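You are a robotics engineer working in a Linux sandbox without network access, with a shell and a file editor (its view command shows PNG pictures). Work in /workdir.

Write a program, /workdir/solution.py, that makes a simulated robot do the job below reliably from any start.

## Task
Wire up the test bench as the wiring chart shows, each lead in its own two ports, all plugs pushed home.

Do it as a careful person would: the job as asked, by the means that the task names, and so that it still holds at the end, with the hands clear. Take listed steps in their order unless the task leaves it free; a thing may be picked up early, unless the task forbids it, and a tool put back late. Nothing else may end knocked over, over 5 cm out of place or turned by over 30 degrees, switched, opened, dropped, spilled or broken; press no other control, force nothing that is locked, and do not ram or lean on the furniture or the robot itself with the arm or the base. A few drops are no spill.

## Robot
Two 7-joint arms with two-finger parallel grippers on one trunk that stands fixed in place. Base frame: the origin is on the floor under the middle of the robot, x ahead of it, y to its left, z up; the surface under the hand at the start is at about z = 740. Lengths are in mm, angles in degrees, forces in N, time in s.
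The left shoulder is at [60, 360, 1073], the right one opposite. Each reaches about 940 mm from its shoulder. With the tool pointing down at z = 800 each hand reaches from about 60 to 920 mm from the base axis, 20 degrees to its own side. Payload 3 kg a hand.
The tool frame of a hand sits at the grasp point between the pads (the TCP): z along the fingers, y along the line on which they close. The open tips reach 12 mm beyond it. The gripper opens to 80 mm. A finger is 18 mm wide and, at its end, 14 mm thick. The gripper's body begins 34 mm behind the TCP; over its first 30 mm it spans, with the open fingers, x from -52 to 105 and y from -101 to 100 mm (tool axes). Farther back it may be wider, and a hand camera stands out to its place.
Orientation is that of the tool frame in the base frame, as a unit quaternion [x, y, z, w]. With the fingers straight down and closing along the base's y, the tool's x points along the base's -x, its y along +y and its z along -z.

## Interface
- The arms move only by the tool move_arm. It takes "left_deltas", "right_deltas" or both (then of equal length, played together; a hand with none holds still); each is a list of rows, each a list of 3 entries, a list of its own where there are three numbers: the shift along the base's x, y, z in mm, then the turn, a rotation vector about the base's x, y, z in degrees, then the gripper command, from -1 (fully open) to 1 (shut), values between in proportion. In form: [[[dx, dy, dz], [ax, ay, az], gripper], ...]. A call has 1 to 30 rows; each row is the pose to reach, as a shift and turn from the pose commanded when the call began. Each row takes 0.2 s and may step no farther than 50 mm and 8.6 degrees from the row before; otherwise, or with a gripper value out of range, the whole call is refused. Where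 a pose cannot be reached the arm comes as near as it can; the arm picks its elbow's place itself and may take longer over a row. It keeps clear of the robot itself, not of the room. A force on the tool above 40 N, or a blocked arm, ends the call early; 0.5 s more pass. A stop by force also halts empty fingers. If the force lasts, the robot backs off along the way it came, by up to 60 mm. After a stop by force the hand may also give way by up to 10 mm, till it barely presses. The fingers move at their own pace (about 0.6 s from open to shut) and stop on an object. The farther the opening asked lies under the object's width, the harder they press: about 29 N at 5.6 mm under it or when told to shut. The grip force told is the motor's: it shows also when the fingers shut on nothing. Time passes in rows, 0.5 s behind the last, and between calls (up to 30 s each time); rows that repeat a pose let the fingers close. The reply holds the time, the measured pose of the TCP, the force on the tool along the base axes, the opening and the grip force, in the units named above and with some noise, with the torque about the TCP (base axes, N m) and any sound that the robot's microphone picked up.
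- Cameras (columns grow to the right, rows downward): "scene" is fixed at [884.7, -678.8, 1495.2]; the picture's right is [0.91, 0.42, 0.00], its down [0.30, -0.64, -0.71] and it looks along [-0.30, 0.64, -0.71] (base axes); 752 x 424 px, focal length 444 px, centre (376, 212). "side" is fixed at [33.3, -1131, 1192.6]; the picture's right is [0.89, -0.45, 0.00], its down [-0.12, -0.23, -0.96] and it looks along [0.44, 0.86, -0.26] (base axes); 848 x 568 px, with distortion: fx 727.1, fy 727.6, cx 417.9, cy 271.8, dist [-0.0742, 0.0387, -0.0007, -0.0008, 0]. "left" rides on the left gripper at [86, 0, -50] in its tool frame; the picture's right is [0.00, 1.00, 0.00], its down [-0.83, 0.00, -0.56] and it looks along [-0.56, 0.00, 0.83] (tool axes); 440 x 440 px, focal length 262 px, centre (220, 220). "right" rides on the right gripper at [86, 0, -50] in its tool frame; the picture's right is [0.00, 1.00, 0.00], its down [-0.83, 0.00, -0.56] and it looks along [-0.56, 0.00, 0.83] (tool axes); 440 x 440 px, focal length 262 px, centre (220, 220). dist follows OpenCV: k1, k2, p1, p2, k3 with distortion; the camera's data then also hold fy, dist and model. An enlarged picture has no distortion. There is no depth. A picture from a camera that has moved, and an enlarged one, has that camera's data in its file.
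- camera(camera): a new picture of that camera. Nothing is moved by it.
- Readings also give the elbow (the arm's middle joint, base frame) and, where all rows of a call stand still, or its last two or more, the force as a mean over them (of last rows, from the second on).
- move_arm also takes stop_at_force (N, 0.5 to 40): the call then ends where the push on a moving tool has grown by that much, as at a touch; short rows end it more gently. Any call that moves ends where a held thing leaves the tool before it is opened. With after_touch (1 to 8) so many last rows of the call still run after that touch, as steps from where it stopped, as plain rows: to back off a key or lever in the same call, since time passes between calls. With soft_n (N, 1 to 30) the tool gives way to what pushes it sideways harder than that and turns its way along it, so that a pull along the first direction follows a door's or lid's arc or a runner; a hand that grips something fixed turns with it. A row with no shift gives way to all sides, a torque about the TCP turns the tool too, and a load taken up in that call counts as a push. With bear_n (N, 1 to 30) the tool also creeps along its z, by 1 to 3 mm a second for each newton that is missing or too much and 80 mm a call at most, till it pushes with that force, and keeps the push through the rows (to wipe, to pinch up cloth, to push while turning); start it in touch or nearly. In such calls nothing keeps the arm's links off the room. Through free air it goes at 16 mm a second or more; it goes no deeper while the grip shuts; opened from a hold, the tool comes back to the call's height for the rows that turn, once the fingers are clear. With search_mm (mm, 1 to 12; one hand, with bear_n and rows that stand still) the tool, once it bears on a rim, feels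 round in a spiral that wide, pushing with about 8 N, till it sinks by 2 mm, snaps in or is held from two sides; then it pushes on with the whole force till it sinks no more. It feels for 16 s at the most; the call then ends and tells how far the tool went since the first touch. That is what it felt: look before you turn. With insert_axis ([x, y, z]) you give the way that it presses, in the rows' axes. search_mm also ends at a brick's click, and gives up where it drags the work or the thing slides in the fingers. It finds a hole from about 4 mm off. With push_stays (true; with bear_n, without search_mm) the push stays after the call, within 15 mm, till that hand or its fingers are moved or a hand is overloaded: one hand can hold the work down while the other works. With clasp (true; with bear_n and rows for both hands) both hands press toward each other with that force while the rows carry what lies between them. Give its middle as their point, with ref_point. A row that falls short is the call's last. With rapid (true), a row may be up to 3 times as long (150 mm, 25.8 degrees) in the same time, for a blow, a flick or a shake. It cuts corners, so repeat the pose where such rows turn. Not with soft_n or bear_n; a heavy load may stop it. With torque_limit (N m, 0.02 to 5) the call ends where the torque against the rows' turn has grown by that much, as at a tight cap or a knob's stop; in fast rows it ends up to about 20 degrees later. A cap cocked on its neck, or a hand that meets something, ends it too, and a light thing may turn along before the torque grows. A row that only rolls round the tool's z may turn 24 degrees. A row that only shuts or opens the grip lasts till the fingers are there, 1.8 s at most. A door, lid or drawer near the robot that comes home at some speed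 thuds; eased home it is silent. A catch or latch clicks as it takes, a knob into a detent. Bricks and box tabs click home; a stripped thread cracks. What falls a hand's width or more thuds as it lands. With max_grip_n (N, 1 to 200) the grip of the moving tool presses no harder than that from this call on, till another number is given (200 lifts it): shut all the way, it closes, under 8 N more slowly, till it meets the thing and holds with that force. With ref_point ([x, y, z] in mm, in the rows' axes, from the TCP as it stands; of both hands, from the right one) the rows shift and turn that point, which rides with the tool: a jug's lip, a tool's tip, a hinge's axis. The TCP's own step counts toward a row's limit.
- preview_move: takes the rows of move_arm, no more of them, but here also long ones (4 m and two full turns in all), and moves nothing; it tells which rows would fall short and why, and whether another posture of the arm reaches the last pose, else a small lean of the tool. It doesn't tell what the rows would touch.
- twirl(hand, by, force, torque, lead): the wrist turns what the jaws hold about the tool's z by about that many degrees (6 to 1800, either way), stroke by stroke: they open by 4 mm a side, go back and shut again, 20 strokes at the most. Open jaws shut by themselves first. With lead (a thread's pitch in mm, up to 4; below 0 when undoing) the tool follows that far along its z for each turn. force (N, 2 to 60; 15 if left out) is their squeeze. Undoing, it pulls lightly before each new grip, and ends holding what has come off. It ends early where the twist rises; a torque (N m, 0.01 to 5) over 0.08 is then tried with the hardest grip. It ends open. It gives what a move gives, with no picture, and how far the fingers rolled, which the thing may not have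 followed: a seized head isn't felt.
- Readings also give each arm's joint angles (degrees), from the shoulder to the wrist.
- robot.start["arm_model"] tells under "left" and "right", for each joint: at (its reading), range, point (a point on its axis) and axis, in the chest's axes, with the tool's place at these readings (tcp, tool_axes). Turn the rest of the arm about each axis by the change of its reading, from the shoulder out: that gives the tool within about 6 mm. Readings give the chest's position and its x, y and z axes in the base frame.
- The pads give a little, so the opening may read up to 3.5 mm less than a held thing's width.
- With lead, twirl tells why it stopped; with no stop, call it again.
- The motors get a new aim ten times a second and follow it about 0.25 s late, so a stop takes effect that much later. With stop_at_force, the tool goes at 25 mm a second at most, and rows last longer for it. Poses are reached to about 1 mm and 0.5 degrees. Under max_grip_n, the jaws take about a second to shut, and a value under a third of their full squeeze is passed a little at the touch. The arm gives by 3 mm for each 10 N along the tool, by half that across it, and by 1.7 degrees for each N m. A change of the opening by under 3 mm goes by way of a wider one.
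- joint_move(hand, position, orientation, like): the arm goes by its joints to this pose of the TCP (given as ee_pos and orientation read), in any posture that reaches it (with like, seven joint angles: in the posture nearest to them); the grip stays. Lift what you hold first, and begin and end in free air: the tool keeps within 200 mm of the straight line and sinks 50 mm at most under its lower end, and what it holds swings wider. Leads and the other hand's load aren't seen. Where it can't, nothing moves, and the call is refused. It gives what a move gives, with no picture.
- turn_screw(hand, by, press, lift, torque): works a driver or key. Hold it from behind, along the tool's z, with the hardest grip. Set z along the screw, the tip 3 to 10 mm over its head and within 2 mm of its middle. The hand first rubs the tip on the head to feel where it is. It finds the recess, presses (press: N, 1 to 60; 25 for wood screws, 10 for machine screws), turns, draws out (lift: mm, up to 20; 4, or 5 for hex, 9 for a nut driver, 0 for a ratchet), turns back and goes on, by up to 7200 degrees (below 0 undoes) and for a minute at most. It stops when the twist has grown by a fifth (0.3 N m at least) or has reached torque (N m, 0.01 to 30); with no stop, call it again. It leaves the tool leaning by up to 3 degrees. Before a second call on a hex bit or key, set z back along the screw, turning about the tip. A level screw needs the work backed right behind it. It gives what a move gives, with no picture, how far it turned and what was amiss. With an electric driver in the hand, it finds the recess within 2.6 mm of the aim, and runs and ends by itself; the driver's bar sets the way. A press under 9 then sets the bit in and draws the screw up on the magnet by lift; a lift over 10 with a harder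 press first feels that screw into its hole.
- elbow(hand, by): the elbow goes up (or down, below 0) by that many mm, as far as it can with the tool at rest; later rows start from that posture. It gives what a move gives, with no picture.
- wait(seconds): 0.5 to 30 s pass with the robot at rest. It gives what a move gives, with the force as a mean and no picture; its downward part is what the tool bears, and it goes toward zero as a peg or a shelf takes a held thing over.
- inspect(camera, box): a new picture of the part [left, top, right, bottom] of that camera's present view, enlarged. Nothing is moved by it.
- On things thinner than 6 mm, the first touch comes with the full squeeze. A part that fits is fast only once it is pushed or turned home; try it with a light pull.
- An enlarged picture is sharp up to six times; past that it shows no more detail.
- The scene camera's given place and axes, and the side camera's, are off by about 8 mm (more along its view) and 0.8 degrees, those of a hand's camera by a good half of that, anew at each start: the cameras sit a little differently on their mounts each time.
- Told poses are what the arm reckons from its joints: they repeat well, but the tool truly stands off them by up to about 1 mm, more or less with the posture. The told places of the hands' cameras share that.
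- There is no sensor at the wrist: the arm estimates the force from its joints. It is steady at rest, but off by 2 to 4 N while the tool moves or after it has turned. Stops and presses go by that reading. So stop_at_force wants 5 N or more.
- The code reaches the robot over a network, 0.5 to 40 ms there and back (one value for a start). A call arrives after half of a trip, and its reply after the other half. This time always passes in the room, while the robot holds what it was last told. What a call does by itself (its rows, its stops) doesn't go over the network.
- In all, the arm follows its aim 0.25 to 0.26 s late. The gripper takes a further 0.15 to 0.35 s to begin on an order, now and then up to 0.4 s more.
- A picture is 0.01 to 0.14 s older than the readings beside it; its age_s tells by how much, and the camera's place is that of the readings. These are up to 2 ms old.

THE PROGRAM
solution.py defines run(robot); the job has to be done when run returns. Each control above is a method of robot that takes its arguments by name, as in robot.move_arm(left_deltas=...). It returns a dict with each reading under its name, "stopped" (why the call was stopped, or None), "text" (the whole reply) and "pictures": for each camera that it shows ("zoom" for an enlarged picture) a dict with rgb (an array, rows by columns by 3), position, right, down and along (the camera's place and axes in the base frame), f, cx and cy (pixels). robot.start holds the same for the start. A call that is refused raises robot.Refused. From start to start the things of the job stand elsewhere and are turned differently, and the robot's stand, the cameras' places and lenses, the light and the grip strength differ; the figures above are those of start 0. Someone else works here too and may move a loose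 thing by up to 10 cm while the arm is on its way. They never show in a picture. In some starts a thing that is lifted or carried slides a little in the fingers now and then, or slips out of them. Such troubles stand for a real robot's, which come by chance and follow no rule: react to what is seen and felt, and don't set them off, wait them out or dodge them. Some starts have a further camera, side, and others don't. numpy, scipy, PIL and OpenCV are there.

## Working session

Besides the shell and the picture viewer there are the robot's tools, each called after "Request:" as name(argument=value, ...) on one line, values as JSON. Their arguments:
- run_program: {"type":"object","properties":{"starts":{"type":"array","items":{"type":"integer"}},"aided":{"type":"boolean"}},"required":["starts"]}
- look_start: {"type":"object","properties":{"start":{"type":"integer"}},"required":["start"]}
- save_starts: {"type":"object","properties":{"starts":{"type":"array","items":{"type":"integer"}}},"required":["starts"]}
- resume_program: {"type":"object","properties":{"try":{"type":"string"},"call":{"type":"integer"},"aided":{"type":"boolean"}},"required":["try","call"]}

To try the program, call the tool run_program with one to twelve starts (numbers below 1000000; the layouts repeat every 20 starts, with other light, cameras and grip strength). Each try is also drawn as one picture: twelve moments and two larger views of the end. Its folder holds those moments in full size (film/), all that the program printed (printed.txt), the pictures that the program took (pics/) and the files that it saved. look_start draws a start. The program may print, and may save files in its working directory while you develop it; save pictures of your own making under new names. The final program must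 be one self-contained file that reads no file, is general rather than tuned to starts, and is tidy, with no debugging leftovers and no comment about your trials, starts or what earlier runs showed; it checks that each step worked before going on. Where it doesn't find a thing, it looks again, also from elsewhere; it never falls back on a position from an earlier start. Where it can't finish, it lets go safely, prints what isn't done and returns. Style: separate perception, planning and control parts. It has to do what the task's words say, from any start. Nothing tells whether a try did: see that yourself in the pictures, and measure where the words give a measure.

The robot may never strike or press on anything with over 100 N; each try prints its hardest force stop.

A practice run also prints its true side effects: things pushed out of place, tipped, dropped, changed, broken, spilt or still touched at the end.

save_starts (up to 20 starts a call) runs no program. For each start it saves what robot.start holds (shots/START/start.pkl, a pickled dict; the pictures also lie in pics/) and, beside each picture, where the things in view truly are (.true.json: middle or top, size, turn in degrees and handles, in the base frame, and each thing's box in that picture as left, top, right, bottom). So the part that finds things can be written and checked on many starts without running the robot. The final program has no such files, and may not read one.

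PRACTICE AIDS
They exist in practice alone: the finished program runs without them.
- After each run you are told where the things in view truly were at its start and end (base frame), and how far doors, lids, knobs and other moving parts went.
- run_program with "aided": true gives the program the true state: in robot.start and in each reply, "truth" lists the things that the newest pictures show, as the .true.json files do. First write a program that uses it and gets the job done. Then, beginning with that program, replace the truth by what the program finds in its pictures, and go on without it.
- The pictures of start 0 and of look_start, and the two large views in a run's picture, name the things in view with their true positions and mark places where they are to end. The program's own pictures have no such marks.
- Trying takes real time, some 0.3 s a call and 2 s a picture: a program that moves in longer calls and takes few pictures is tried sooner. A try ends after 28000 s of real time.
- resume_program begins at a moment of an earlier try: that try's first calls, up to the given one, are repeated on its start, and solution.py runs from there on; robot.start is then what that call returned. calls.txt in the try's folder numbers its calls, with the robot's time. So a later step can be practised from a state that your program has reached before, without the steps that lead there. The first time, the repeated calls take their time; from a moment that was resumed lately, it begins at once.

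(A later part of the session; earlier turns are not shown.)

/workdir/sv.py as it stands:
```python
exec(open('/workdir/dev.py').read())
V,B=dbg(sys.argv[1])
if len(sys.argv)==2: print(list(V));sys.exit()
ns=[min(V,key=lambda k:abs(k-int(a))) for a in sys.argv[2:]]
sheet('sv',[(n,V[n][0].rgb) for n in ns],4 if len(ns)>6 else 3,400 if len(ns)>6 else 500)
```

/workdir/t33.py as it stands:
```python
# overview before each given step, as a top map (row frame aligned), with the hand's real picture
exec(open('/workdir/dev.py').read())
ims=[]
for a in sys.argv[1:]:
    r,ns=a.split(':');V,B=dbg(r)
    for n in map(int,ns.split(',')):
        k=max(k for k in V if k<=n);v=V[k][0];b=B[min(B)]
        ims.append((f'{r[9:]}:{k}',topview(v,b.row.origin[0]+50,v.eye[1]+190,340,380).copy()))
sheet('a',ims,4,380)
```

View /workdir/v/a.png

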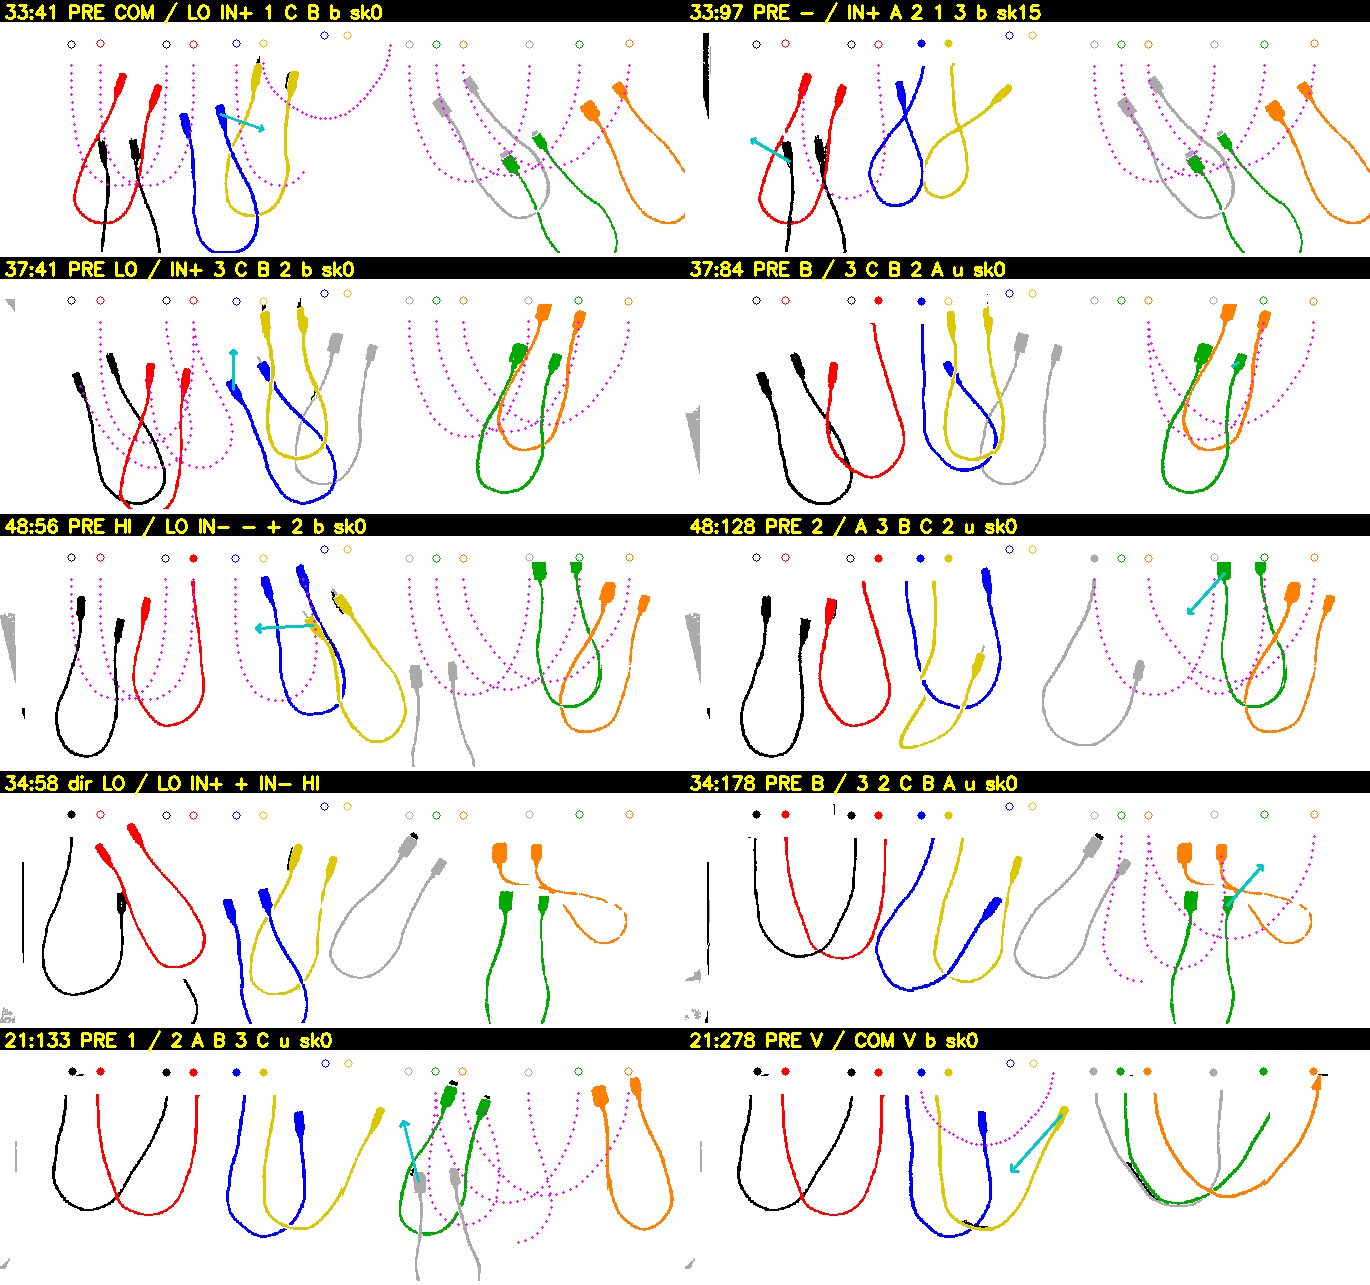

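Request:
run_program(starts=[53,57,68,56,40,42,44,46,50,51,52,55], aided=true)

```text
start 53: the program ran to its end; ended at 634 s after 365 calls; force stops 0; side effects: none; picture: runs/016_start53/film.png
truly, at the start (base frame, mm): black lead middle [354.0, 289.0, 743.0]; black plug middle [470.0, 326.0, 745.0], turned -81.0 degrees; black plug middle [473.0, 283.0, 745.0], turned -82.0 degrees; red lead middle [444.0, 313.0, 743.0]; red plug middle [565.0, 301.0, 745.0], turned -109.0 degrees; red plug middle [548.0, 251.0, 745.0], turned -108.0 degrees; blue lead middle [400.0, 158.0, 744.0]; blue plug middle [509.0, 211.0, 745.0], turned -77.0 degrees; blue plug middle [521.0, 160.0, 745.0], turned -76.0 degrees; yellow lead middle [455.0, 106.0, 743.0]; yellow plug middle [576.0, 110.0, 745.0], turned -100.0 degrees; yellow plug middle [567.0, 59.0, 745.0], turned -100.0 degrees; white lead middle [450.0, -235.0, 742.0]; white plug middle [529.0, -148.0, 744.0], turned -55.0 degrees; white plug middle [559.0, -190.0, 743.0], turned -55.0 degrees; green lead middle [372.0, -330.0, 743.0]
truly, at the end (base frame, mm): black lead middle [492.0, 308.0, 754.0]; black plug middle [607.0, 370.0, 770.0], turned -90.0 degrees; black plug middle [608.0, 238.0, 770.0], turned -90.0 degrees; red lead middle [491.0, 261.0, 755.0]; red plug middle [608.0, 330.0, 770.0], turned -90.0 degrees; red plug middle [608.0, 200.0, 770.0], turned -90.0 degrees; blue lead middle [561.0, 25.0, 771.0]; blue plug middle [607.0, 140.0, 770.0], turned -90.0 degrees; blue plug middle [629.0, 16.0, 783.0], turned 94.0 degrees; yellow lead middle [548.0, -2.0, 770.0]; yellow plug middle [607.0, 102.0, 770.0], turned -90.0 degrees; yellow plug middle [629.0, -16.0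, 783.0], turned 86.0 degrees; white lead middle [495.0, -190.0, 754.0]; white plug middle [605.0, -102.0, 770.0], turned -90.0 degrees; white plug middle [607.0, -270.0, 769.0], turned -90.0 degrees; green lead middle [498.0, -237.0, 755.0]
RESULT filled 14 attempts 20 real1162

start 57: the program ran to its end; ended at 650 s after 367 calls; force stops 0; side effects: none; picture: runs/016_start57/film.png
truly, at the start (base frame, mm): black lead middle [459.0, 294.0, 743.0]; black plug middle [556.0, 361.0, 745.0], turned -70.0 degrees; black plug middle [582.0, 314.0, 745.0], turned -69.0 degrees; red lead middle [448.0, 253.0, 744.0]; red plug middle [569.0, 260.0, 745.0], turned -95.0 degrees; red plug middle [561.0, 210.0, 745.0], turned -98.0 degrees; blue lead middle [459.0, 60.0, 744.0]; blue plug middle [547.0, 144.0, 745.0], turned -59.0 degrees; blue plug middle [573.0, 99.0, 745.0], turned -58.0 degrees; yellow lead middle [527.0, 59.0, 747.0]; yellow plug middle [642.0, 99.0, 745.0], turned -84.0 degrees; yellow plug middle [647.0, 47.0, 745.0], turned -84.0 degrees; white lead middle [491.0, 5.0, 742.0]; white plug middle [610.0, 1.0, 744.0], turned -105.0 degrees; white plug middle [596.0, -49.0, 743.0], turned -103.0 degrees; green lead middle [479.0, -251.0, 743.0]
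truly, at the end (base frame, mm): black lead middle [541.0, 300.0, 755.0]; black plug middle [658.0, 370.0, 770.0], turned -90.0 degrees; black plug middle [658.0, 238.0, 770.0], turned -90.0 degrees; red lead middle [541.0, 261.0, 754.0]; red plug middle [657.0, 330.0, 770.0], turned -90.0 degrees; red plug middle [657.0, 200.0, 770.0], turned -90.0 degrees; blue lead middle [605.0, 29.0, 770.0]; blue plug middle [657.0, 140.0, 770.0], turned -90.0 degrees; blue plug middle [679.0, 16.0, 783.0], turned 85.0 degrees; yellow lead middle [617.0, -15.0, 771.0]; yellow plug middle [657.0, 102.0, 770.0], turned -90.0 degrees; yellow plug middle [679.0, -16.0, 783.0], turned 80.0 degrees; white lead middle [545.0, -188.0, 755.0]; white plug middle [655.0, -102.0, 770.0], turned -90.0 degrees; white plug middle [657.0, -269.0, 769.0], turned -91.0 degrees; green lead middle [548.0, -236.0, 755.0]
RESULT filled 14 attempts 20 real1194

start 68: the program ran to its end; ended at 659 s after 373 calls; force stops 0; side effects: none; picture: runs/016_start68/film.png
truly, at the start (base frame, mm): black lead middle [470.0, 449.0, 744.0]; black plug middle [602.0, 456.0, 745.0], turned -94.0 degrees; black plug middle [572.0, 403.0, 745.0], turned -99.0 degrees; red lead middle [478.0, 363.0, 743.0]; red plug middle [599.0, 365.0, 745.0], turned -101.0 degrees; red plug middle [589.0, 315.0, 745.0], turned -103.0 degrees; blue lead middle [524.0, 137.0, 743.0]; blue plug middle [629.0, 197.0, 745.0], turned -73.0 degrees; blue plug middle [645.0, 148.0, 745.0], turned -73.0 degrees; yellow lead middle [488.0, 56.0, 743.0]; yellow plug middle [575.0, 133.0, 745.0], turned -53.0 degrees; yellow plug middle [606.0, 92.0, 745.0], turned -53.0 degrees; white lead middle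 [388.0, -50.0, 742.0]; white plug middle [499.0, -11.0, 744.0], turned -84.0 degrees; white plug middle [506.0, -63.0, 743.0], turned -84.0 degrees; green lead middle [541.0, -224.0, 743.0]
truly, at the end (base frame, mm): black lead middle [541.0, 405.0, 755.0]; black plug middle [657.0, 470.0, 770.0], turned -90.0 degrees; black plug middle [657.0, 338.0, 770.0], turned -90.0 degrees; red lead middle [542.0, 357.0, 754.0]; red plug middle [657.0, 430.0, 770.0], turned -90.0 degrees; red plug middle [657.0, 300.0, 770.0], turned -90.0 degrees; blue lead middle [615.0, 124.0, 775.0]; blue plug middle [657.0, 240.0, 770.0], turned -90.0 degrees; blue plug middle [679.0, 116.0, 783.0], turned 83.0 degrees; yellow lead middle [594.0, 105.0, 771.0]; yellow plug middle [657.0, 202.0, 770.0], turned -90.0 degrees; yellow plug middle [679.0, 84.0, 783.0], turned 99.0 degrees; white lead middle [545.0, -80.0, 754.0]; white plug middle [655.0, -2.0, 770.0], turned -90.0 degrees; white plug middle [657.0, -169.0, 769.0], turned -90.0 degrees; green lead middle [548.0, -142.0, 754.0]
RESULT filled 14 attempts 20 real1192

start 56: the program ran to its end; ended at 1072 s after 615 calls; force stops 0; side effects: none; picture: runs/016_start56/film.png
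truly, at the start (base frame, mm): black lead middle [500.0, 257.0, 743.0]; black plug middle [623.0, 257.0, 745.0], turned -103.0 degrees; black plug middle [609.0, 207.0, 745.0], turned -102.0 degrees; red lead middle [499.0, 186.0, 743.0]; red plug middle [611.0, 140.0, 745.0], turned -124.0 degrees; red plug middle [582.0, 96.0, 745.0], turned -124.0 degrees; blue lead middle [489.0, -3.0, 744.0]; blue plug middle [610.0, 23.0, 745.0], turned -90.0 degrees; blue plug middle [605.0, -31.0, 745.0], turned -88.0 degrees; yellow lead middle [543.0, -81.0, 743.0]; yellow plug middle [664.0, -85.0, 745.0], turned -104.0 degrees; yellow plug middle [652.0, -135.0, 745.0], turned -104.0 degrees; white lead middle [446.0, -273.0, 743.0]; white plug middle [549.0, -215.0, 744.0], turned -79.0 degrees; white plug middle [565.0, -268.0, 743.0], turned -72.0 degrees; green lead middle [442.0, -288.0, 743.0]
truly, at the end (base frame, mm): black lead middle [613.0, 217.0, 756.0]; black plug middle [707.0, 138.0, 770.0], turned -90.0 degrees; black plug middle [707.0, 270.0, 770.0], turned -90.0 degrees; red lead middle [592.0, 154.0, 757.0]; red plug middle [707.0, 230.0, 770.0], turned -89.0 degrees; red plug middle [707.0, 100.0, 770.0], turned -90.0 degrees; blue lead middle [668.0, -78.0, 766.0]; blue plug middle [707.0, 40.0, 770.0], turned -90.0 degrees; blue plug middle [730.0, -84.0, 783.0], turned 91.0 degrees; yellow lead middle [663.0, -112.0, 771.0]; yellow plug middle [707.0, 2.0, 770.0], turned -90.0 degrees; yellow plug middle [729.0, -116.0, 783.0], turned 87.0 degrees; white lead middle [595.0, -283.0, 754.0]; white plug middle [706.0, -202.0, 770.0], turned -90.0 degrees; white plug middle [707.0, -369.0, 769.0], turned -90.0 degrees; green lead middle [598.0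, -337.0, 754.0]
RESULT filled 14 attempts 38 real1796

start 40: the program ran to its end; ended at 585 s after 334 calls; force stops 0; side effects: none; picture: runs/016_start40/film.png
truly, at the start (base frame, mm): black lead middle [535.0, 288.0, 743.0]; black plug middle [640.0, 349.0, 745.0], turned -72.0 degrees; black plug middle [656.0, 299.0, 745.0], turned -72.0 degrees; red lead middle [540.0, 157.0, 743.0]; red plug middle [660.0, 175.0, 745.0], turned -93.0 degrees; red plug middle [657.0, 124.0, 745.0], turned -93.0 degrees; blue lead middle [492.0, 3.0, 743.0]; blue plug middle [594.0, 55.0, 745.0], turned -69.0 degrees; blue plug middle [618.0, 10.0, 745.0], turned -81.0 degrees; yellow lead middle [513.0, -115.0, 744.0]; yellow plug middle [622.0, -60.0, 745.0], turned -65.0 degrees; yellow plug middle [632.0, -107.0, 745.0], turned -81.0 degrees; white lead middle [540.0, -204.0, 743.0]; white plug middle [645.0, -172.0, 744.0], turned -95.0 degrees; white plug middle [665.0, -228.0, 743.0], turned -87.0 degrees; green lead middle [496.0, -209.0, 742.0]
truly, at the end (base frame, mm): black lead middle [591.0, 250.0, 755.0]; black plug middle [707.0, 320.0, 770.0], turned -90.0 degrees; black plug middle [707.0, 188.0, 770.0], turned -90.0 degrees; red lead middle [592.0, 209.0, 752.0]; red plug middle [708.0, 280.0, 770.0], turned -90.0 degrees; red plug middle [707.0, 150.0, 770.0], turned -90.0 degrees; blue lead middle [668.0, -28.0, 767.0]; blue plug middle [707.0, 90.0, 770.0], turned -90.0 degrees; blue plug middle [729.0, -34.0, 783.0], turned 85.0 degrees; yellow lead middle [663.0, -63.0, 772.0]; yellow plug middle [707.0, 52.0, 770.0], turned -90.0 degrees; yellow plug middle [729.0, -66.0, 783.0], turned 85.0 degrees; white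 lead middle [596.0, -242.0, 754.0]; white plug middle [705.0, -152.0, 770.0], turned -90.0 degrees; white plug middle [707.0, -319.0, 769.0], turned -90.0 degrees; green lead middle [599.0, -278.0, 755.0]
RESULT filled 14 attempts 18 real1119

start 42: the program ran to its end; ended at 651 s after 360 calls; force stops 0; side effects: none; picture: runs/016_start42/film.png
truly, at the start (base frame, mm): black lead middle [401.0, 240.0, 743.0]; black plug middle [504.0, 302.0, 745.0], turned -71.0 degrees; black plug middle [521.0, 253.0, 745.0], turned -71.0 degrees; red lead middle [464.0, 111.0, 743.0]; red plug middle [574.0, 162.0, 745.0], turned -77.0 degrees; red plug middle [586.0, 112.0, 745.0], turned -77.0 degrees; blue lead middle [445.0, 19.0, 743.0]; blue plug middle [554.0, 70.0, 745.0], turned -77.0 degrees; blue plug middle [565.0, 20.0, 745.0], turned -78.0 degrees; yellow lead middle [360.0, -96.0, 744.0]; yellow plug middle [472.0, -49.0, 745.0], turned -78.0 degrees; yellow plug middle [481.0, -99.0, 745.0], turned -80.0 degrees; white lead middle [452.0, -60.0, 743.0]; white plug middle [567.0, -34.0, 744.0], turned -89.0 degrees; white plug middle [568.0, -86.0, 743.0], turned -91.0 degrees; green lead middle [444.0, -338.0, 742.0]
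truly, at the end (base frame, mm): black lead middle [492.0, 260.0, 754.0]; black plug middle [608.0, 320.0, 770.0], turned -90.0 degrees; black plug middle [608.0, 188.0, 770.0], turned -90.0 degrees; red lead middle [491.0, 218.0, 755.0]; red plug middle [608.0, 280.0, 770.0], turned -90.0 degrees; red plug middle [607.0, 150.0, 770.0], turned -90.0 degrees; blue lead middle [571.0, -29.0, 766.0]; blue plug middle [607.0, 90.0, 770.0], turned -90.0 degrees; blue plug middle [629.0, -34.0, 784.0], turned 103.0 degrees; yellow lead middle [564.0, -63.0, 772.0]; yellow plug middle [607.0, 52.0, 770.0], turned -90.0 degrees; yellow plug middle [629.0, -66.0, 783.0], turned 85.0 degrees; white lead middle [497.0, -220.0, 753.0]; white plug middle [605.0, -152.0, 770.0], turned -90.0 degrees; white plug middle [605.0, -319.0, 768.0], turned -91.0 degrees; green lead middle [498.0, -289.0, 753.0]
RESULT filled 14 attempts 19 real1193

start 44: the program ran to its end; ended at 614 s after 339 calls; force stops 0; side effects: none; picture: runs/016_start44/film.png
truly, at the start (base frame, mm): black lead middle [532.0, 412.0, 743.0]; black plug middle [651.0, 437.0, 745.0], turned -90.0 degrees; black plug middle [650.0, 385.0, 745.0], turned -90.0 degrees; red lead middle [592.0, 225.0, 743.0]; red plug middle [702.0, 274.0, 745.0], turned -77.0 degrees; red plug middle [714.0, 224.0, 745.0], turned -77.0 degrees; blue lead middle [607.0, 141.0, 743.0]; blue plug middle [719.0, 184.0, 745.0], turned -79.0 degrees; blue plug middle [729.0, 135.0, 745.0], turned -93.0 degrees; yellow lead middle [569.0, 31.0, 743.0]; yellow plug middle [669.0, 88.0, 745.0], turned -71.0 degrees; yellow plug middle [694.0, 43.0, 745.0], turned -81.0 degrees; white lead middle [590.0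, -102.0, 742.0]; white plug middle [707.0, -88.0, 744.0], turned -96.0 degrees; white plug middle [702.0, -140.0, 743.0], turned -96.0 degrees; green lead middle [587.0, -273.0, 742.0]
truly, at the end (base frame, mm): black lead middle [642.0, 360.0, 754.0]; black plug middle [758.0, 420.0, 770.0], turned -90.0 degrees; black plug middle [758.0, 288.0, 770.0], turned -90.0 degrees; red lead middle [641.0, 319.0, 755.0]; red plug middle [758.0, 380.0, 770.0], turned -90.0 degrees; red plug middle [757.0, 250.0, 770.0], turned -90.0 degrees; blue lead middle [705.0, 77.0, 772.0]; blue plug middle [758.0, 190.0, 770.0], turned -90.0 degrees; blue plug middle [779.0, 66.0, 783.0], turned 82.0 degrees; yellow lead middle [713.0, 37.0, 771.0]; yellow plug middle [757.0, 152.0, 770.0], turned -90.0 degrees; yellow plug middle [779.0, 34.0, 783.0], turned 82.0 degrees; white lead middle [645.0, -132.0, 753.0]; white plug middle [755.0, -52.0, 770.0], turned -90.0 degrees; white plug middle [756.0, -220.0, 767.0], turned -90.0 degrees; green lead middle [648.0, -192.0, 755.0]
RESULT filled 14 attempts 18 real1138

start 46: the program ran to its end; ended at 880 s after 500 calls; force stops 0; side effects: none; picture: runs/016_start46/film.png
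truly, at the start (base frame, mm): black lead middle [467.0, 342.0, 743.0]; black plug middle [587.0, 361.0, 745.0], turned -93.0 degrees; black plug middle [584.0, 309.0, 745.0], turned -93.0 degrees; red lead middle [525.0, 238.0, 743.0]; red plug middle [643.0, 264.0, 745.0], turned -90.0 degrees; red plug middle [643.0, 212.0, 745.0], turned -90.0 degrees; blue lead middle [490.0, 74.0, 743.0]; blue plug middle [603.0, 102.0, 745.0], turned -80.0 degrees; blue plug middle [612.0, 51.0, 745.0], turned -80.0 degrees; yellow lead middle [411.0, 1.0, 743.0]; yellow plug middle [530.0, 23.0, 745.0], turned -92.0 degrees; yellow plug middle [529.0, -28.0, 745.0], turned -92.0 degrees; white lead middle [381.0, -113.0, 742.0]; white plug middle [499.0, -101.0, 744.0], turned -97.0 degrees; white plug middle [493.0, -153.0, 743.0], turned -97.0 degrees; green lead middle [546.0, -225.0, 742.0]
truly, at the end (base frame, mm): black lead middle [541.0, 306.0, 755.0]; black plug middle [658.0, 370.0, 770.0], turned -90.0 degrees; black plug middle [658.0, 238.0, 770.0], turned -90.0 degrees; red lead middle [542.0, 257.0, 754.0]; red plug middle [658.0, 330.0, 770.0], turned -90.0 degrees; red plug middle [657.0, 200.0, 770.0], turned -90.0 degrees; blue lead middle [586.0, 56.0, 765.0]; blue plug middle [658.0, 140.0, 770.0], turned -90.0 degrees; blue plug middle [679.0, 16.0, 783.0], turned 93.0 degrees; yellow lead middle [601.0, -4.0, 772.0]; yellow plug middle [657.0, 102.0, 770.0], turned -90.0 degrees; yellow plug middle [679.0, -16.0, 783.0], turned 77.0 degrees; white lead middle [545.0, -181.0, 755.0]; white plug middle [655.0, -102.0, 770.0], turned -90.0 degrees; white plug middle [657.0, -269.0, 769.0], turned -90.0 degrees; green lead middle [549.0, -250.0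, 754.0]
RESULT filled 14 attempts 30 real1439

start 50: the program ran to its end; ended at 890 s after 478 calls; force stops 0; side effects: none; picture: runs/016_start50/film.png
truly, at the start (base frame, mm): black lead middle [541.0, 440.0, 743.0]; black plug middle [652.0, 389.0, 745.0], turned -127.0 degrees; black plug middle [621.0, 348.0, 745.0], turned -127.0 degrees; red lead middle [559.0, 320.0, 743.0]; red plug middle [684.0, 307.0, 745.0], turned -121.0 degrees; red plug middle [657.0, 263.0, 745.0], turned -121.0 degrees; blue lead middle [486.0, 108.0, 743.0]; blue plug middle [592.0, 167.0, 745.0], turned -73.0 degrees; blue plug middle [607.0, 117.0, 745.0], turned -73.0 degrees; yellow lead middle [515.0, -28.0, 743.0]; yellow plug middle [614.0, 43.0, 745.0], turned -67.0 degrees; yellow plug middle [634.0, -5.0, 745.0], turned -67.0 degrees; white lead middle [492.0, -162.0, 742.0]; white plug middle [581.0, -84.0, 744.0], turned -62.0 degrees; white plug middle [606.0, -130.0, 743.0], turned -62.0 degrees; green lead middle [456.0, -236.0, 745.0]
truly, at the end (base frame, mm): black lead middle [591.0, 358.0, 755.0]; black plug middle [707.0, 420.0, 770.0], turned -90.0 degrees; black plug middle [707.0, 288.0, 770.0], turned -90.0 degrees; red lead middle [593.0, 300.0, 754.0]; red plug middle [707.0, 380.0, 770.0], turned -89.0 degrees; red plug middle [707.0, 250.0, 770.0], turned -90.0 degrees; blue lead middle [646.0, 107.0, 761.0]; blue plug middle [707.0, 190.0, 770.0], turned -90.0 degrees; blue plug middle [703.0, 115.0, 748.0], turned 91.0 degrees; yellow lead middle [675.0, 79.0, 777.0]; yellow plug middle [707.0, 152.0, 770.0], turned -90.0 degrees; yellow plug middle [729.0, 34.0, 783.0], turned -80.0 degrees; white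 lead middle [595.0, -133.0, 754.0]; white plug middle [706.0, -52.0, 770.0], turned -90.0 degrees; white plug middle [707.0, -219.0, 769.0], turned -90.0 degrees; green lead middle [598.0, -188.0, 755.0]
RESULT filled 13 attempts 33 real1476
Not done: the blue lead is not in meter COM.

start 51: the program ran to its end; ended at 573 s after 332 calls; force stops 0; side effects: none; picture: runs/016_start51/film.png
truly, at the start (base frame, mm): black lead middle [531.0, 250.0, 744.0]; black plug middle [638.0, 305.0, 745.0], turned -78.0 degrees; black plug middle [652.0, 256.0, 745.0], turned -78.0 degrees; red lead middle [546.0, 223.0, 743.0]; red plug middle [669.0, 201.0, 745.0], turned -112.0 degrees; red plug middle [642.0, 155.0, 745.0], turned -106.0 degrees; blue lead middle [572.0, 34.0, 743.0]; blue plug middle [687.0, 69.0, 745.0], turned -87.0 degrees; blue plug middle [692.0, 17.0, 745.0], turned -86.0 degrees; yellow lead middle [488.0, 21.0, 744.0]; yellow plug middle [601.0, -18.0, 746.0], turned -120.0 degrees; yellow plug middle [577.0, -63.0, 745.0], turned -122.0 degrees; white lead middle [570.0, -122.0, 744.0]; white plug middle [688.0, -95.0, 744.0], turned -99.0 degrees; white plug middle [681.0, -147.0, 743.0], turned -99.0 degrees; green lead middle [571.0, -193.0, 742.0]
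truly, at the end (base frame, mm): black lead middle [592.0, 258.0, 754.0]; black plug middle [708.0, 320.0, 770.0], turned -90.0 degrees; black plug middle [708.0, 188.0, 770.0], turned -90.0 degrees; red lead middle [592.0, 219.0, 754.0]; red plug middle [707.0, 280.0, 770.0], turned -90.0 degrees; red plug middle [707.0, 150.0, 770.0], turned -90.0 degrees; blue lead middle [647.0, -11.0, 762.0]; blue plug middle [707.0, 90.0, 770.0], turned -90.0 degrees; blue plug middle [729.0, -34.0, 783.0], turned 86.0 degrees; yellow lead middle [652.0, -55.0, 772.0]; yellow plug middle [707.0, 52.0, 770.0], turned -90.0 degrees; yellow plug middle [729.0, -66.0, 783.0], turned 95.0 degrees; white lead middle [596.0, -248.0, 755.0]; white plug middle [705.0, -152.0, 770.0], turned -90.0 degrees; white plug middle [707.0, -319.0, 769.0], turned -90.0 degrees; green lead middle [598.0, -289.0, 753.0]
RESULT filled 14 attempts 18 real1080

start 52: the program ran to its end; ended at 671 s after 367 calls; force stops 0; side effects: none; picture: runs/016_start52/film.png
truly, at the start (base frame, mm): black lead middle [398.0, 400.0, 743.0]; black plug middle [511.0, 445.0, 745.0], turned -81.0 degrees; black plug middle [519.0, 394.0, 745.0], turned -81.0 degrees; red lead middle [473.0, 316.0, 743.0]; red plug middle [592.0, 340.0, 745.0], turned -91.0 degrees; red plug middle [591.0, 288.0, 745.0], turned -91.0 degrees; blue lead middle [393.0, 152.0, 743.0]; blue plug middle [510.0, 184.0, 745.0], turned -87.0 degrees; blue plug middle [513.0, 133.0, 745.0], turned -87.0 degrees; yellow lead middle [460.0, 98.0, 743.0]; yellow plug middle [580.0, 134.0, 745.0], turned -112.0 degrees; yellow plug middle [561.0, 86.0, 745.0], turned -112.0 degrees; white lead middle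 [394.0, -137.0, 742.0]; white plug middle [490.0, -68.0, 744.0], turned -67.0 degrees; white plug middle [510.0, -115.0, 743.0], turned -68.0 degrees; green lead middle [387.0, -185.0, 744.0]
truly, at the end (base frame, mm): black lead middle [491.0, 350.0, 755.0]; black plug middle [608.0, 420.0, 770.0], turned -90.0 degrees; black plug middle [608.0, 288.0, 770.0], turned -90.0 degrees; red lead middle [491.0, 310.0, 754.0]; red plug middle [608.0, 380.0, 770.0], turned -90.0 degrees; red plug middle [608.0, 250.0, 770.0], turned -90.0 degrees; blue lead middle [567.0, 71.0, 772.0]; blue plug middle [607.0, 190.0, 770.0], turned -90.0 degrees; blue plug middle [629.0, 66.0, 783.0], turned 85.0 degrees; yellow lead middle [621.0, 34.0, 771.0]; yellow plug middle [607.0, 152.0, 770.0], turned -90.0 degrees; yellow plug middle [629.0, 34.0, 783.0], turned 94.0 degrees; white lead middle [495.0, -130.0, 754.0]; white plug middle [605.0, -52.0, 770.0], turned -90.0 degrees; white plug middle [607.0, -219.0, 769.0], turned -91.0 degrees; green lead middle [498.0, -193.0, 755.0]
RESULT filled 14 attempts 19 real1200

start 55: the program ran to its end; ended at 582 s after 318 calls; force stops 0; side effects: none; picture: runs/016_start55/film.png
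truly, at the start (base frame, mm): black lead middle [491.0, 264.0, 743.0]; black plug middle [609.0, 294.0, 745.0], turned -88.0 degrees; black plug middle [610.0, 242.0, 745.0], turned -88.0 degrees; red lead middle [549.0, 130.0, 744.0]; red plug middle [654.0, 198.0, 745.0], turned -68.0 degrees; red plug middle [665.0, 147.0, 745.0], turned -68.0 degrees; blue lead middle [544.0, 41.0, 744.0]; blue plug middle [642.0, 98.0, 745.0], turned -72.0 degrees; blue plug middle [672.0, 53.0, 745.0], turned -74.0 degrees; yellow lead middle [554.0, 16.0, 746.0]; yellow plug middle [670.0, -38.0, 745.0], turned -126.0 degrees; yellow plug middle [628.0, -71.0, 745.0], turned -118.0 degrees; white lead middle [516.0, -97.0, 742.0]; white plug middle [626.0, -140.0, 744.0], turned -124.0 degrees; white plug middle [597.0, -183.0, 743.0], turned -124.0 degrees; green lead middle [571.0, -338.0, 742.0]
truly, at the end (base frame, mm): black lead middle [592.0, 261.0, 754.0]; black plug middle [708.0, 320.0, 770.0], turned -90.0 degrees; black plug middle [707.0, 188.0, 770.0], turned -90.0 degrees; red lead middle [609.0, 171.0, 757.0]; red plug middle [707.0, 280.0, 770.0], turned -90.0 degrees; red plug middle [707.0, 150.0, 770.0], turned -90.0 degrees; blue lead middle [638.0, 7.0, 786.0]; blue plug middle [707.0, 90.0, 770.0], turned -90.0 degrees; blue plug middle [729.0, -34.0, 783.0], turned 83.0 degrees; yellow lead middle [662.0, -63.0, 772.0]; yellow plug middle [707.0, 52.0, 770.0], turned -90.0 degrees; yellow plug middle [729.0, -66.0, 783.0], turned 82.0 degrees; white lead middle [594.0, -237.0, 754.0]; white plug middle [705.0, -152.0, 770.0], turned -90.0 degrees; white plug middle [705.0, -320.0, 768.0], turned -91.0 degrees; green lead middle [601.0, -303.0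, 754.0]
RESULT filled 14 attempts 16 real1112
```

```bash
cd /workdir && cp -r parts parts_v4 && for r in 50 56 46; do echo "== $r"; python3 lg.py 016_start$r; done
```

```text
== 50
41 IN- blaa 618,348 #0 PRE |-39° s.82 |OK p0 l13 f4.2 w9.4 |laid 578,319
54 IN- blaa 579,320 #1 PRE |-21° s.84 |OK p0 l13 f0.8 w9.6 |laid 578,311
67:IN+ 82:LO 97:HI 112:1 128:C 143:- 161:+ 178:IN- 
195 2 grea 567,-201 #0 PRE |0° s.90 |OK p0 l13 f1.2 w15.1 |laid 508,-210
211:A 226:2 241:B 256:3 
271 V yela 637,-5 #0 PRE |-26° s.88 |OK p0 l13 f1.4 w9.8 |laid 568,64
285:COM 
305 V yela 573,63 #1 |-37° s.83 |OK l45 l19.0 f0.6 w9.8 |316 went[-0.3, 0.4, -6] |319 went[2.7, 0.0, -3] |FAIL [-23.6 0.1 -3.4] w9.8 |321 HEARD: POP |laid 547,62 |m334 |m336 |m338 meter COM:None |m343 |m345
345 COM blua 684,24 #2 |4° s.45 z764 |no l45 l19.0 f0.9 w0.0
359 COM blua 685,27 #3 awk |4° s.45 z764 |no p0 l13 f0.5 w0.0
371 COM blua 685,27 #4 awk |4° s.45 z764 |no cable@655,26 f0.3 w0.0
381 V yela 564,89 #2 |-45° s.92 z748 |OK l45 l19.0 f0.7 w10.0 |395 went[-6.4, 0.3, -4] |398 went[-6.2, 0.5, -3] |FAIL [-23.4 -0.4 5.9] w10.0 |laid 527,77
409:V 
427 COM blua 704,119 #5 awk |133° s.83 z748
433 COM blua 701,119 #6 awk |133° s.83 z748
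437 COM blua 702,118 #7 awk |133° s.83 z748
441 COM blua 702,118 #8 awk |133° s.83 z748
445 COM blua 703,117 #9 awk |133° s.84 z748
449 COM blua 702,119 #10 awk |133° s.83 z748
453 COM blua 702,118 #11 awk |133° s.84 z748
457 COM blua 702,119 #12 awk |133° s.82 z748
461 COM blua 701,119 #13 awk |133° s.84 z748 |m467 |m469 |m471 |m474 |m476 |476 RESULT filled 13 attempts 33 real1476

== 56
41:- 58:+ 
73 IN- blaa 666,201 #0 |-51° s.79 |OK cable@571,257 f0.3 w3.0 |83 HEARD: POP |laid 544,152 |m92 supply +:None
94:IN+ 109:LO 124:HI 
139 IN- blaa 632,176 #1 |-15° s.86 |OK p20 l6 f1.2 w9.9 |touch |laid 607,148
152:+ 
169 IN- blaa 676,223 #2 |161° s.80 |OK cable@605,223 f0.2 w2.7 |179 HEARD: POP |laid 574,123 |m188 supply +:None |m192
192 IN- blaa 636,184 #3 |36° s.82 |touch |OK cable@573,142 f3.7 w2.7 |laid 572,140
208:1 
224 2 grea 557,-316 #0 PRE |-26° s.85 |OK p0 l13 f0.4 w15.2 |laid 609,-306
237:2 253:A 268:B 283:3 298:C 
313 + reda 690,195 #4 |49° s.88 |OK p20 l28 f0.9 w9.5 |touch |laid 629,204
327 IN- blaa 646,219 #4 |17° s.82 |touch |no cable@518,179 f3.5 w0.0
340 IN- blaa 648,217 #5 |21° s.80 |OK cable@517,187 f0.0 w2.3 |laid 505,254
355 V yela 649,-134 #0 PRE |356 short |-15° s.89 |OK p0 l13 f0.4 w9.9 |laid 568,-84
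368:COM 388:V 
406 IN- blaa 637,224 #6 |-4° s.85 |OK cable@525,237 f0.2 w2.3 |laid 497,185
423 IN- blaa 603,212 #7 |28° s.88 |OK cable@482,195 f0.1 w1.9 |laid 513,183
438 + reda 648,216 #5 |39° s.89 |OK p20 l6 f0.6 w9.9 |laid 577,226
451 + reda 582,232 #6 |19° s.90 |OK p0 l6 f1.5 w9.9 |laid 612,206
464 IN- blaa 616,274 #8 |66° s.79 |no cable@647,269 f0.8 w0.0
474 IN- blaa 616,273 #9 |66° s.79 |OK cable@587,270 f0.0 w2.3 |480 HEARD: POP |laid 583,188 |m489 supply -:None |m493 |494 short |m495 |m498 |m500
500 - blaa 618,276 #2 |503 REFUSED joint_move it found no way there; nothing moved |66° s.81 |OK l40 l18.5 f0.3 w9.9 |515 went[5.2, 0.1, -0] |IN
523:IN- 
538 + reda 625,229 #7 |19° s.80 |OK cable@550,194 f0.2 w2.7 |laid 504,170
555 + reda 578,216 #8 |28° s.93 |OK cable@520,177 f0.7 w2.3 |laid 519,169
570 + reda 570,215 #9 |41° s.91 z748 |OK p0 l13 f4.4 w9.9 |laid 507,215
583 + reda 514,218 #10 |49° s.89 |OK l40 l18.5 f1.5 w9.9 |IN |m604 |m606 |607 short |m608 |m611 |m613 |613 RESULT filled 14 attempts 38 real1796

== 46
41:- 
58 IN- blaa 582,308 #0 PRE |0° s.89 |OK p0 l13 f1.1 w9.6 |laid 566,238
73:IN+ 
88 HI yela 527,24 #0 PRE |0° s.91 |OK p0 l13 f3.7 w9.6 |laid 597,13
101:LO 116:HI 
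131 + reda 639,262 #0 PRE |0° s.92 |OK p20 l13 f0.8 w9.9 |laid 589,293
144 IN- blaa 571,237 #1 |146 REFUSED joint_move it found no way there; nothing moved |-26° s.80 |OK l40 l18.5 f1.0 w9.6 |IN
163:+ 
178 A whic 495,-154 #0 PRE |-9° s.84 |OK p0 l28 f1.2 w11.6 |laid 442,-147
194:3 209:C 
224 2 grea 659,-264 #0 |-34° s.70 |no p20 l28 f0.5 w17.4
234 2 grea 659,-264 #1 |-34° s.70 |OK cable@574,-214 f0.9 w2.6 |247 HEARD: POP |laid 497,-240 |m251 phone C:None |m255 charger 3:None |m260 |m262
262 C orac 661,-423 #2 |-24° s.84 |touch |270 HEARD: POP |no p10 l21.5 f15.1 w2.6 |m277 |m279
279:3 
296 V yela 536,-35 #0 PRE |-36° s.86 |OK p0 l13 f1.1 w9.6 |laid 488,-13
310 V yela 492,-16 #1 PRE |-45° s.90 |OK p0 l13 f0.9 w9.6 |laid 517,63
323:1 
339 A whic 478,-166 #1 PRE |-58° s.87 |OK p0 l6 f0.6 w11.6 |laid 463,-143
352:2 
367 C orac 635,-382 #3 awk |-41° s.86 |OK p0 l13 f1.3 w11.6 |laid 596,-360
380:C 395:B 411:A 427:COM 
448 V yela 560,26 #2 |-49° s.89 |OK cable@522,66 f0.1 w2.3 |laid 442,24
465 V yela 499,10 #3 |-17° s.89 |OK l45 l19.0 f0.5 w9.9 |IN |m489 |m491 |m493 |m496 |m498 |498 RESULT filled 14 attempts 30 real1439
```

```bash
cd /workdir && python3 t33.py 016_start50:305,345,381,409,427 016_start46:194,224,262,279 016_start56:139,169,192,313,406,464,538; python3 sv.py 016_start50 307 338 347 429
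```

```text
(no output)
```

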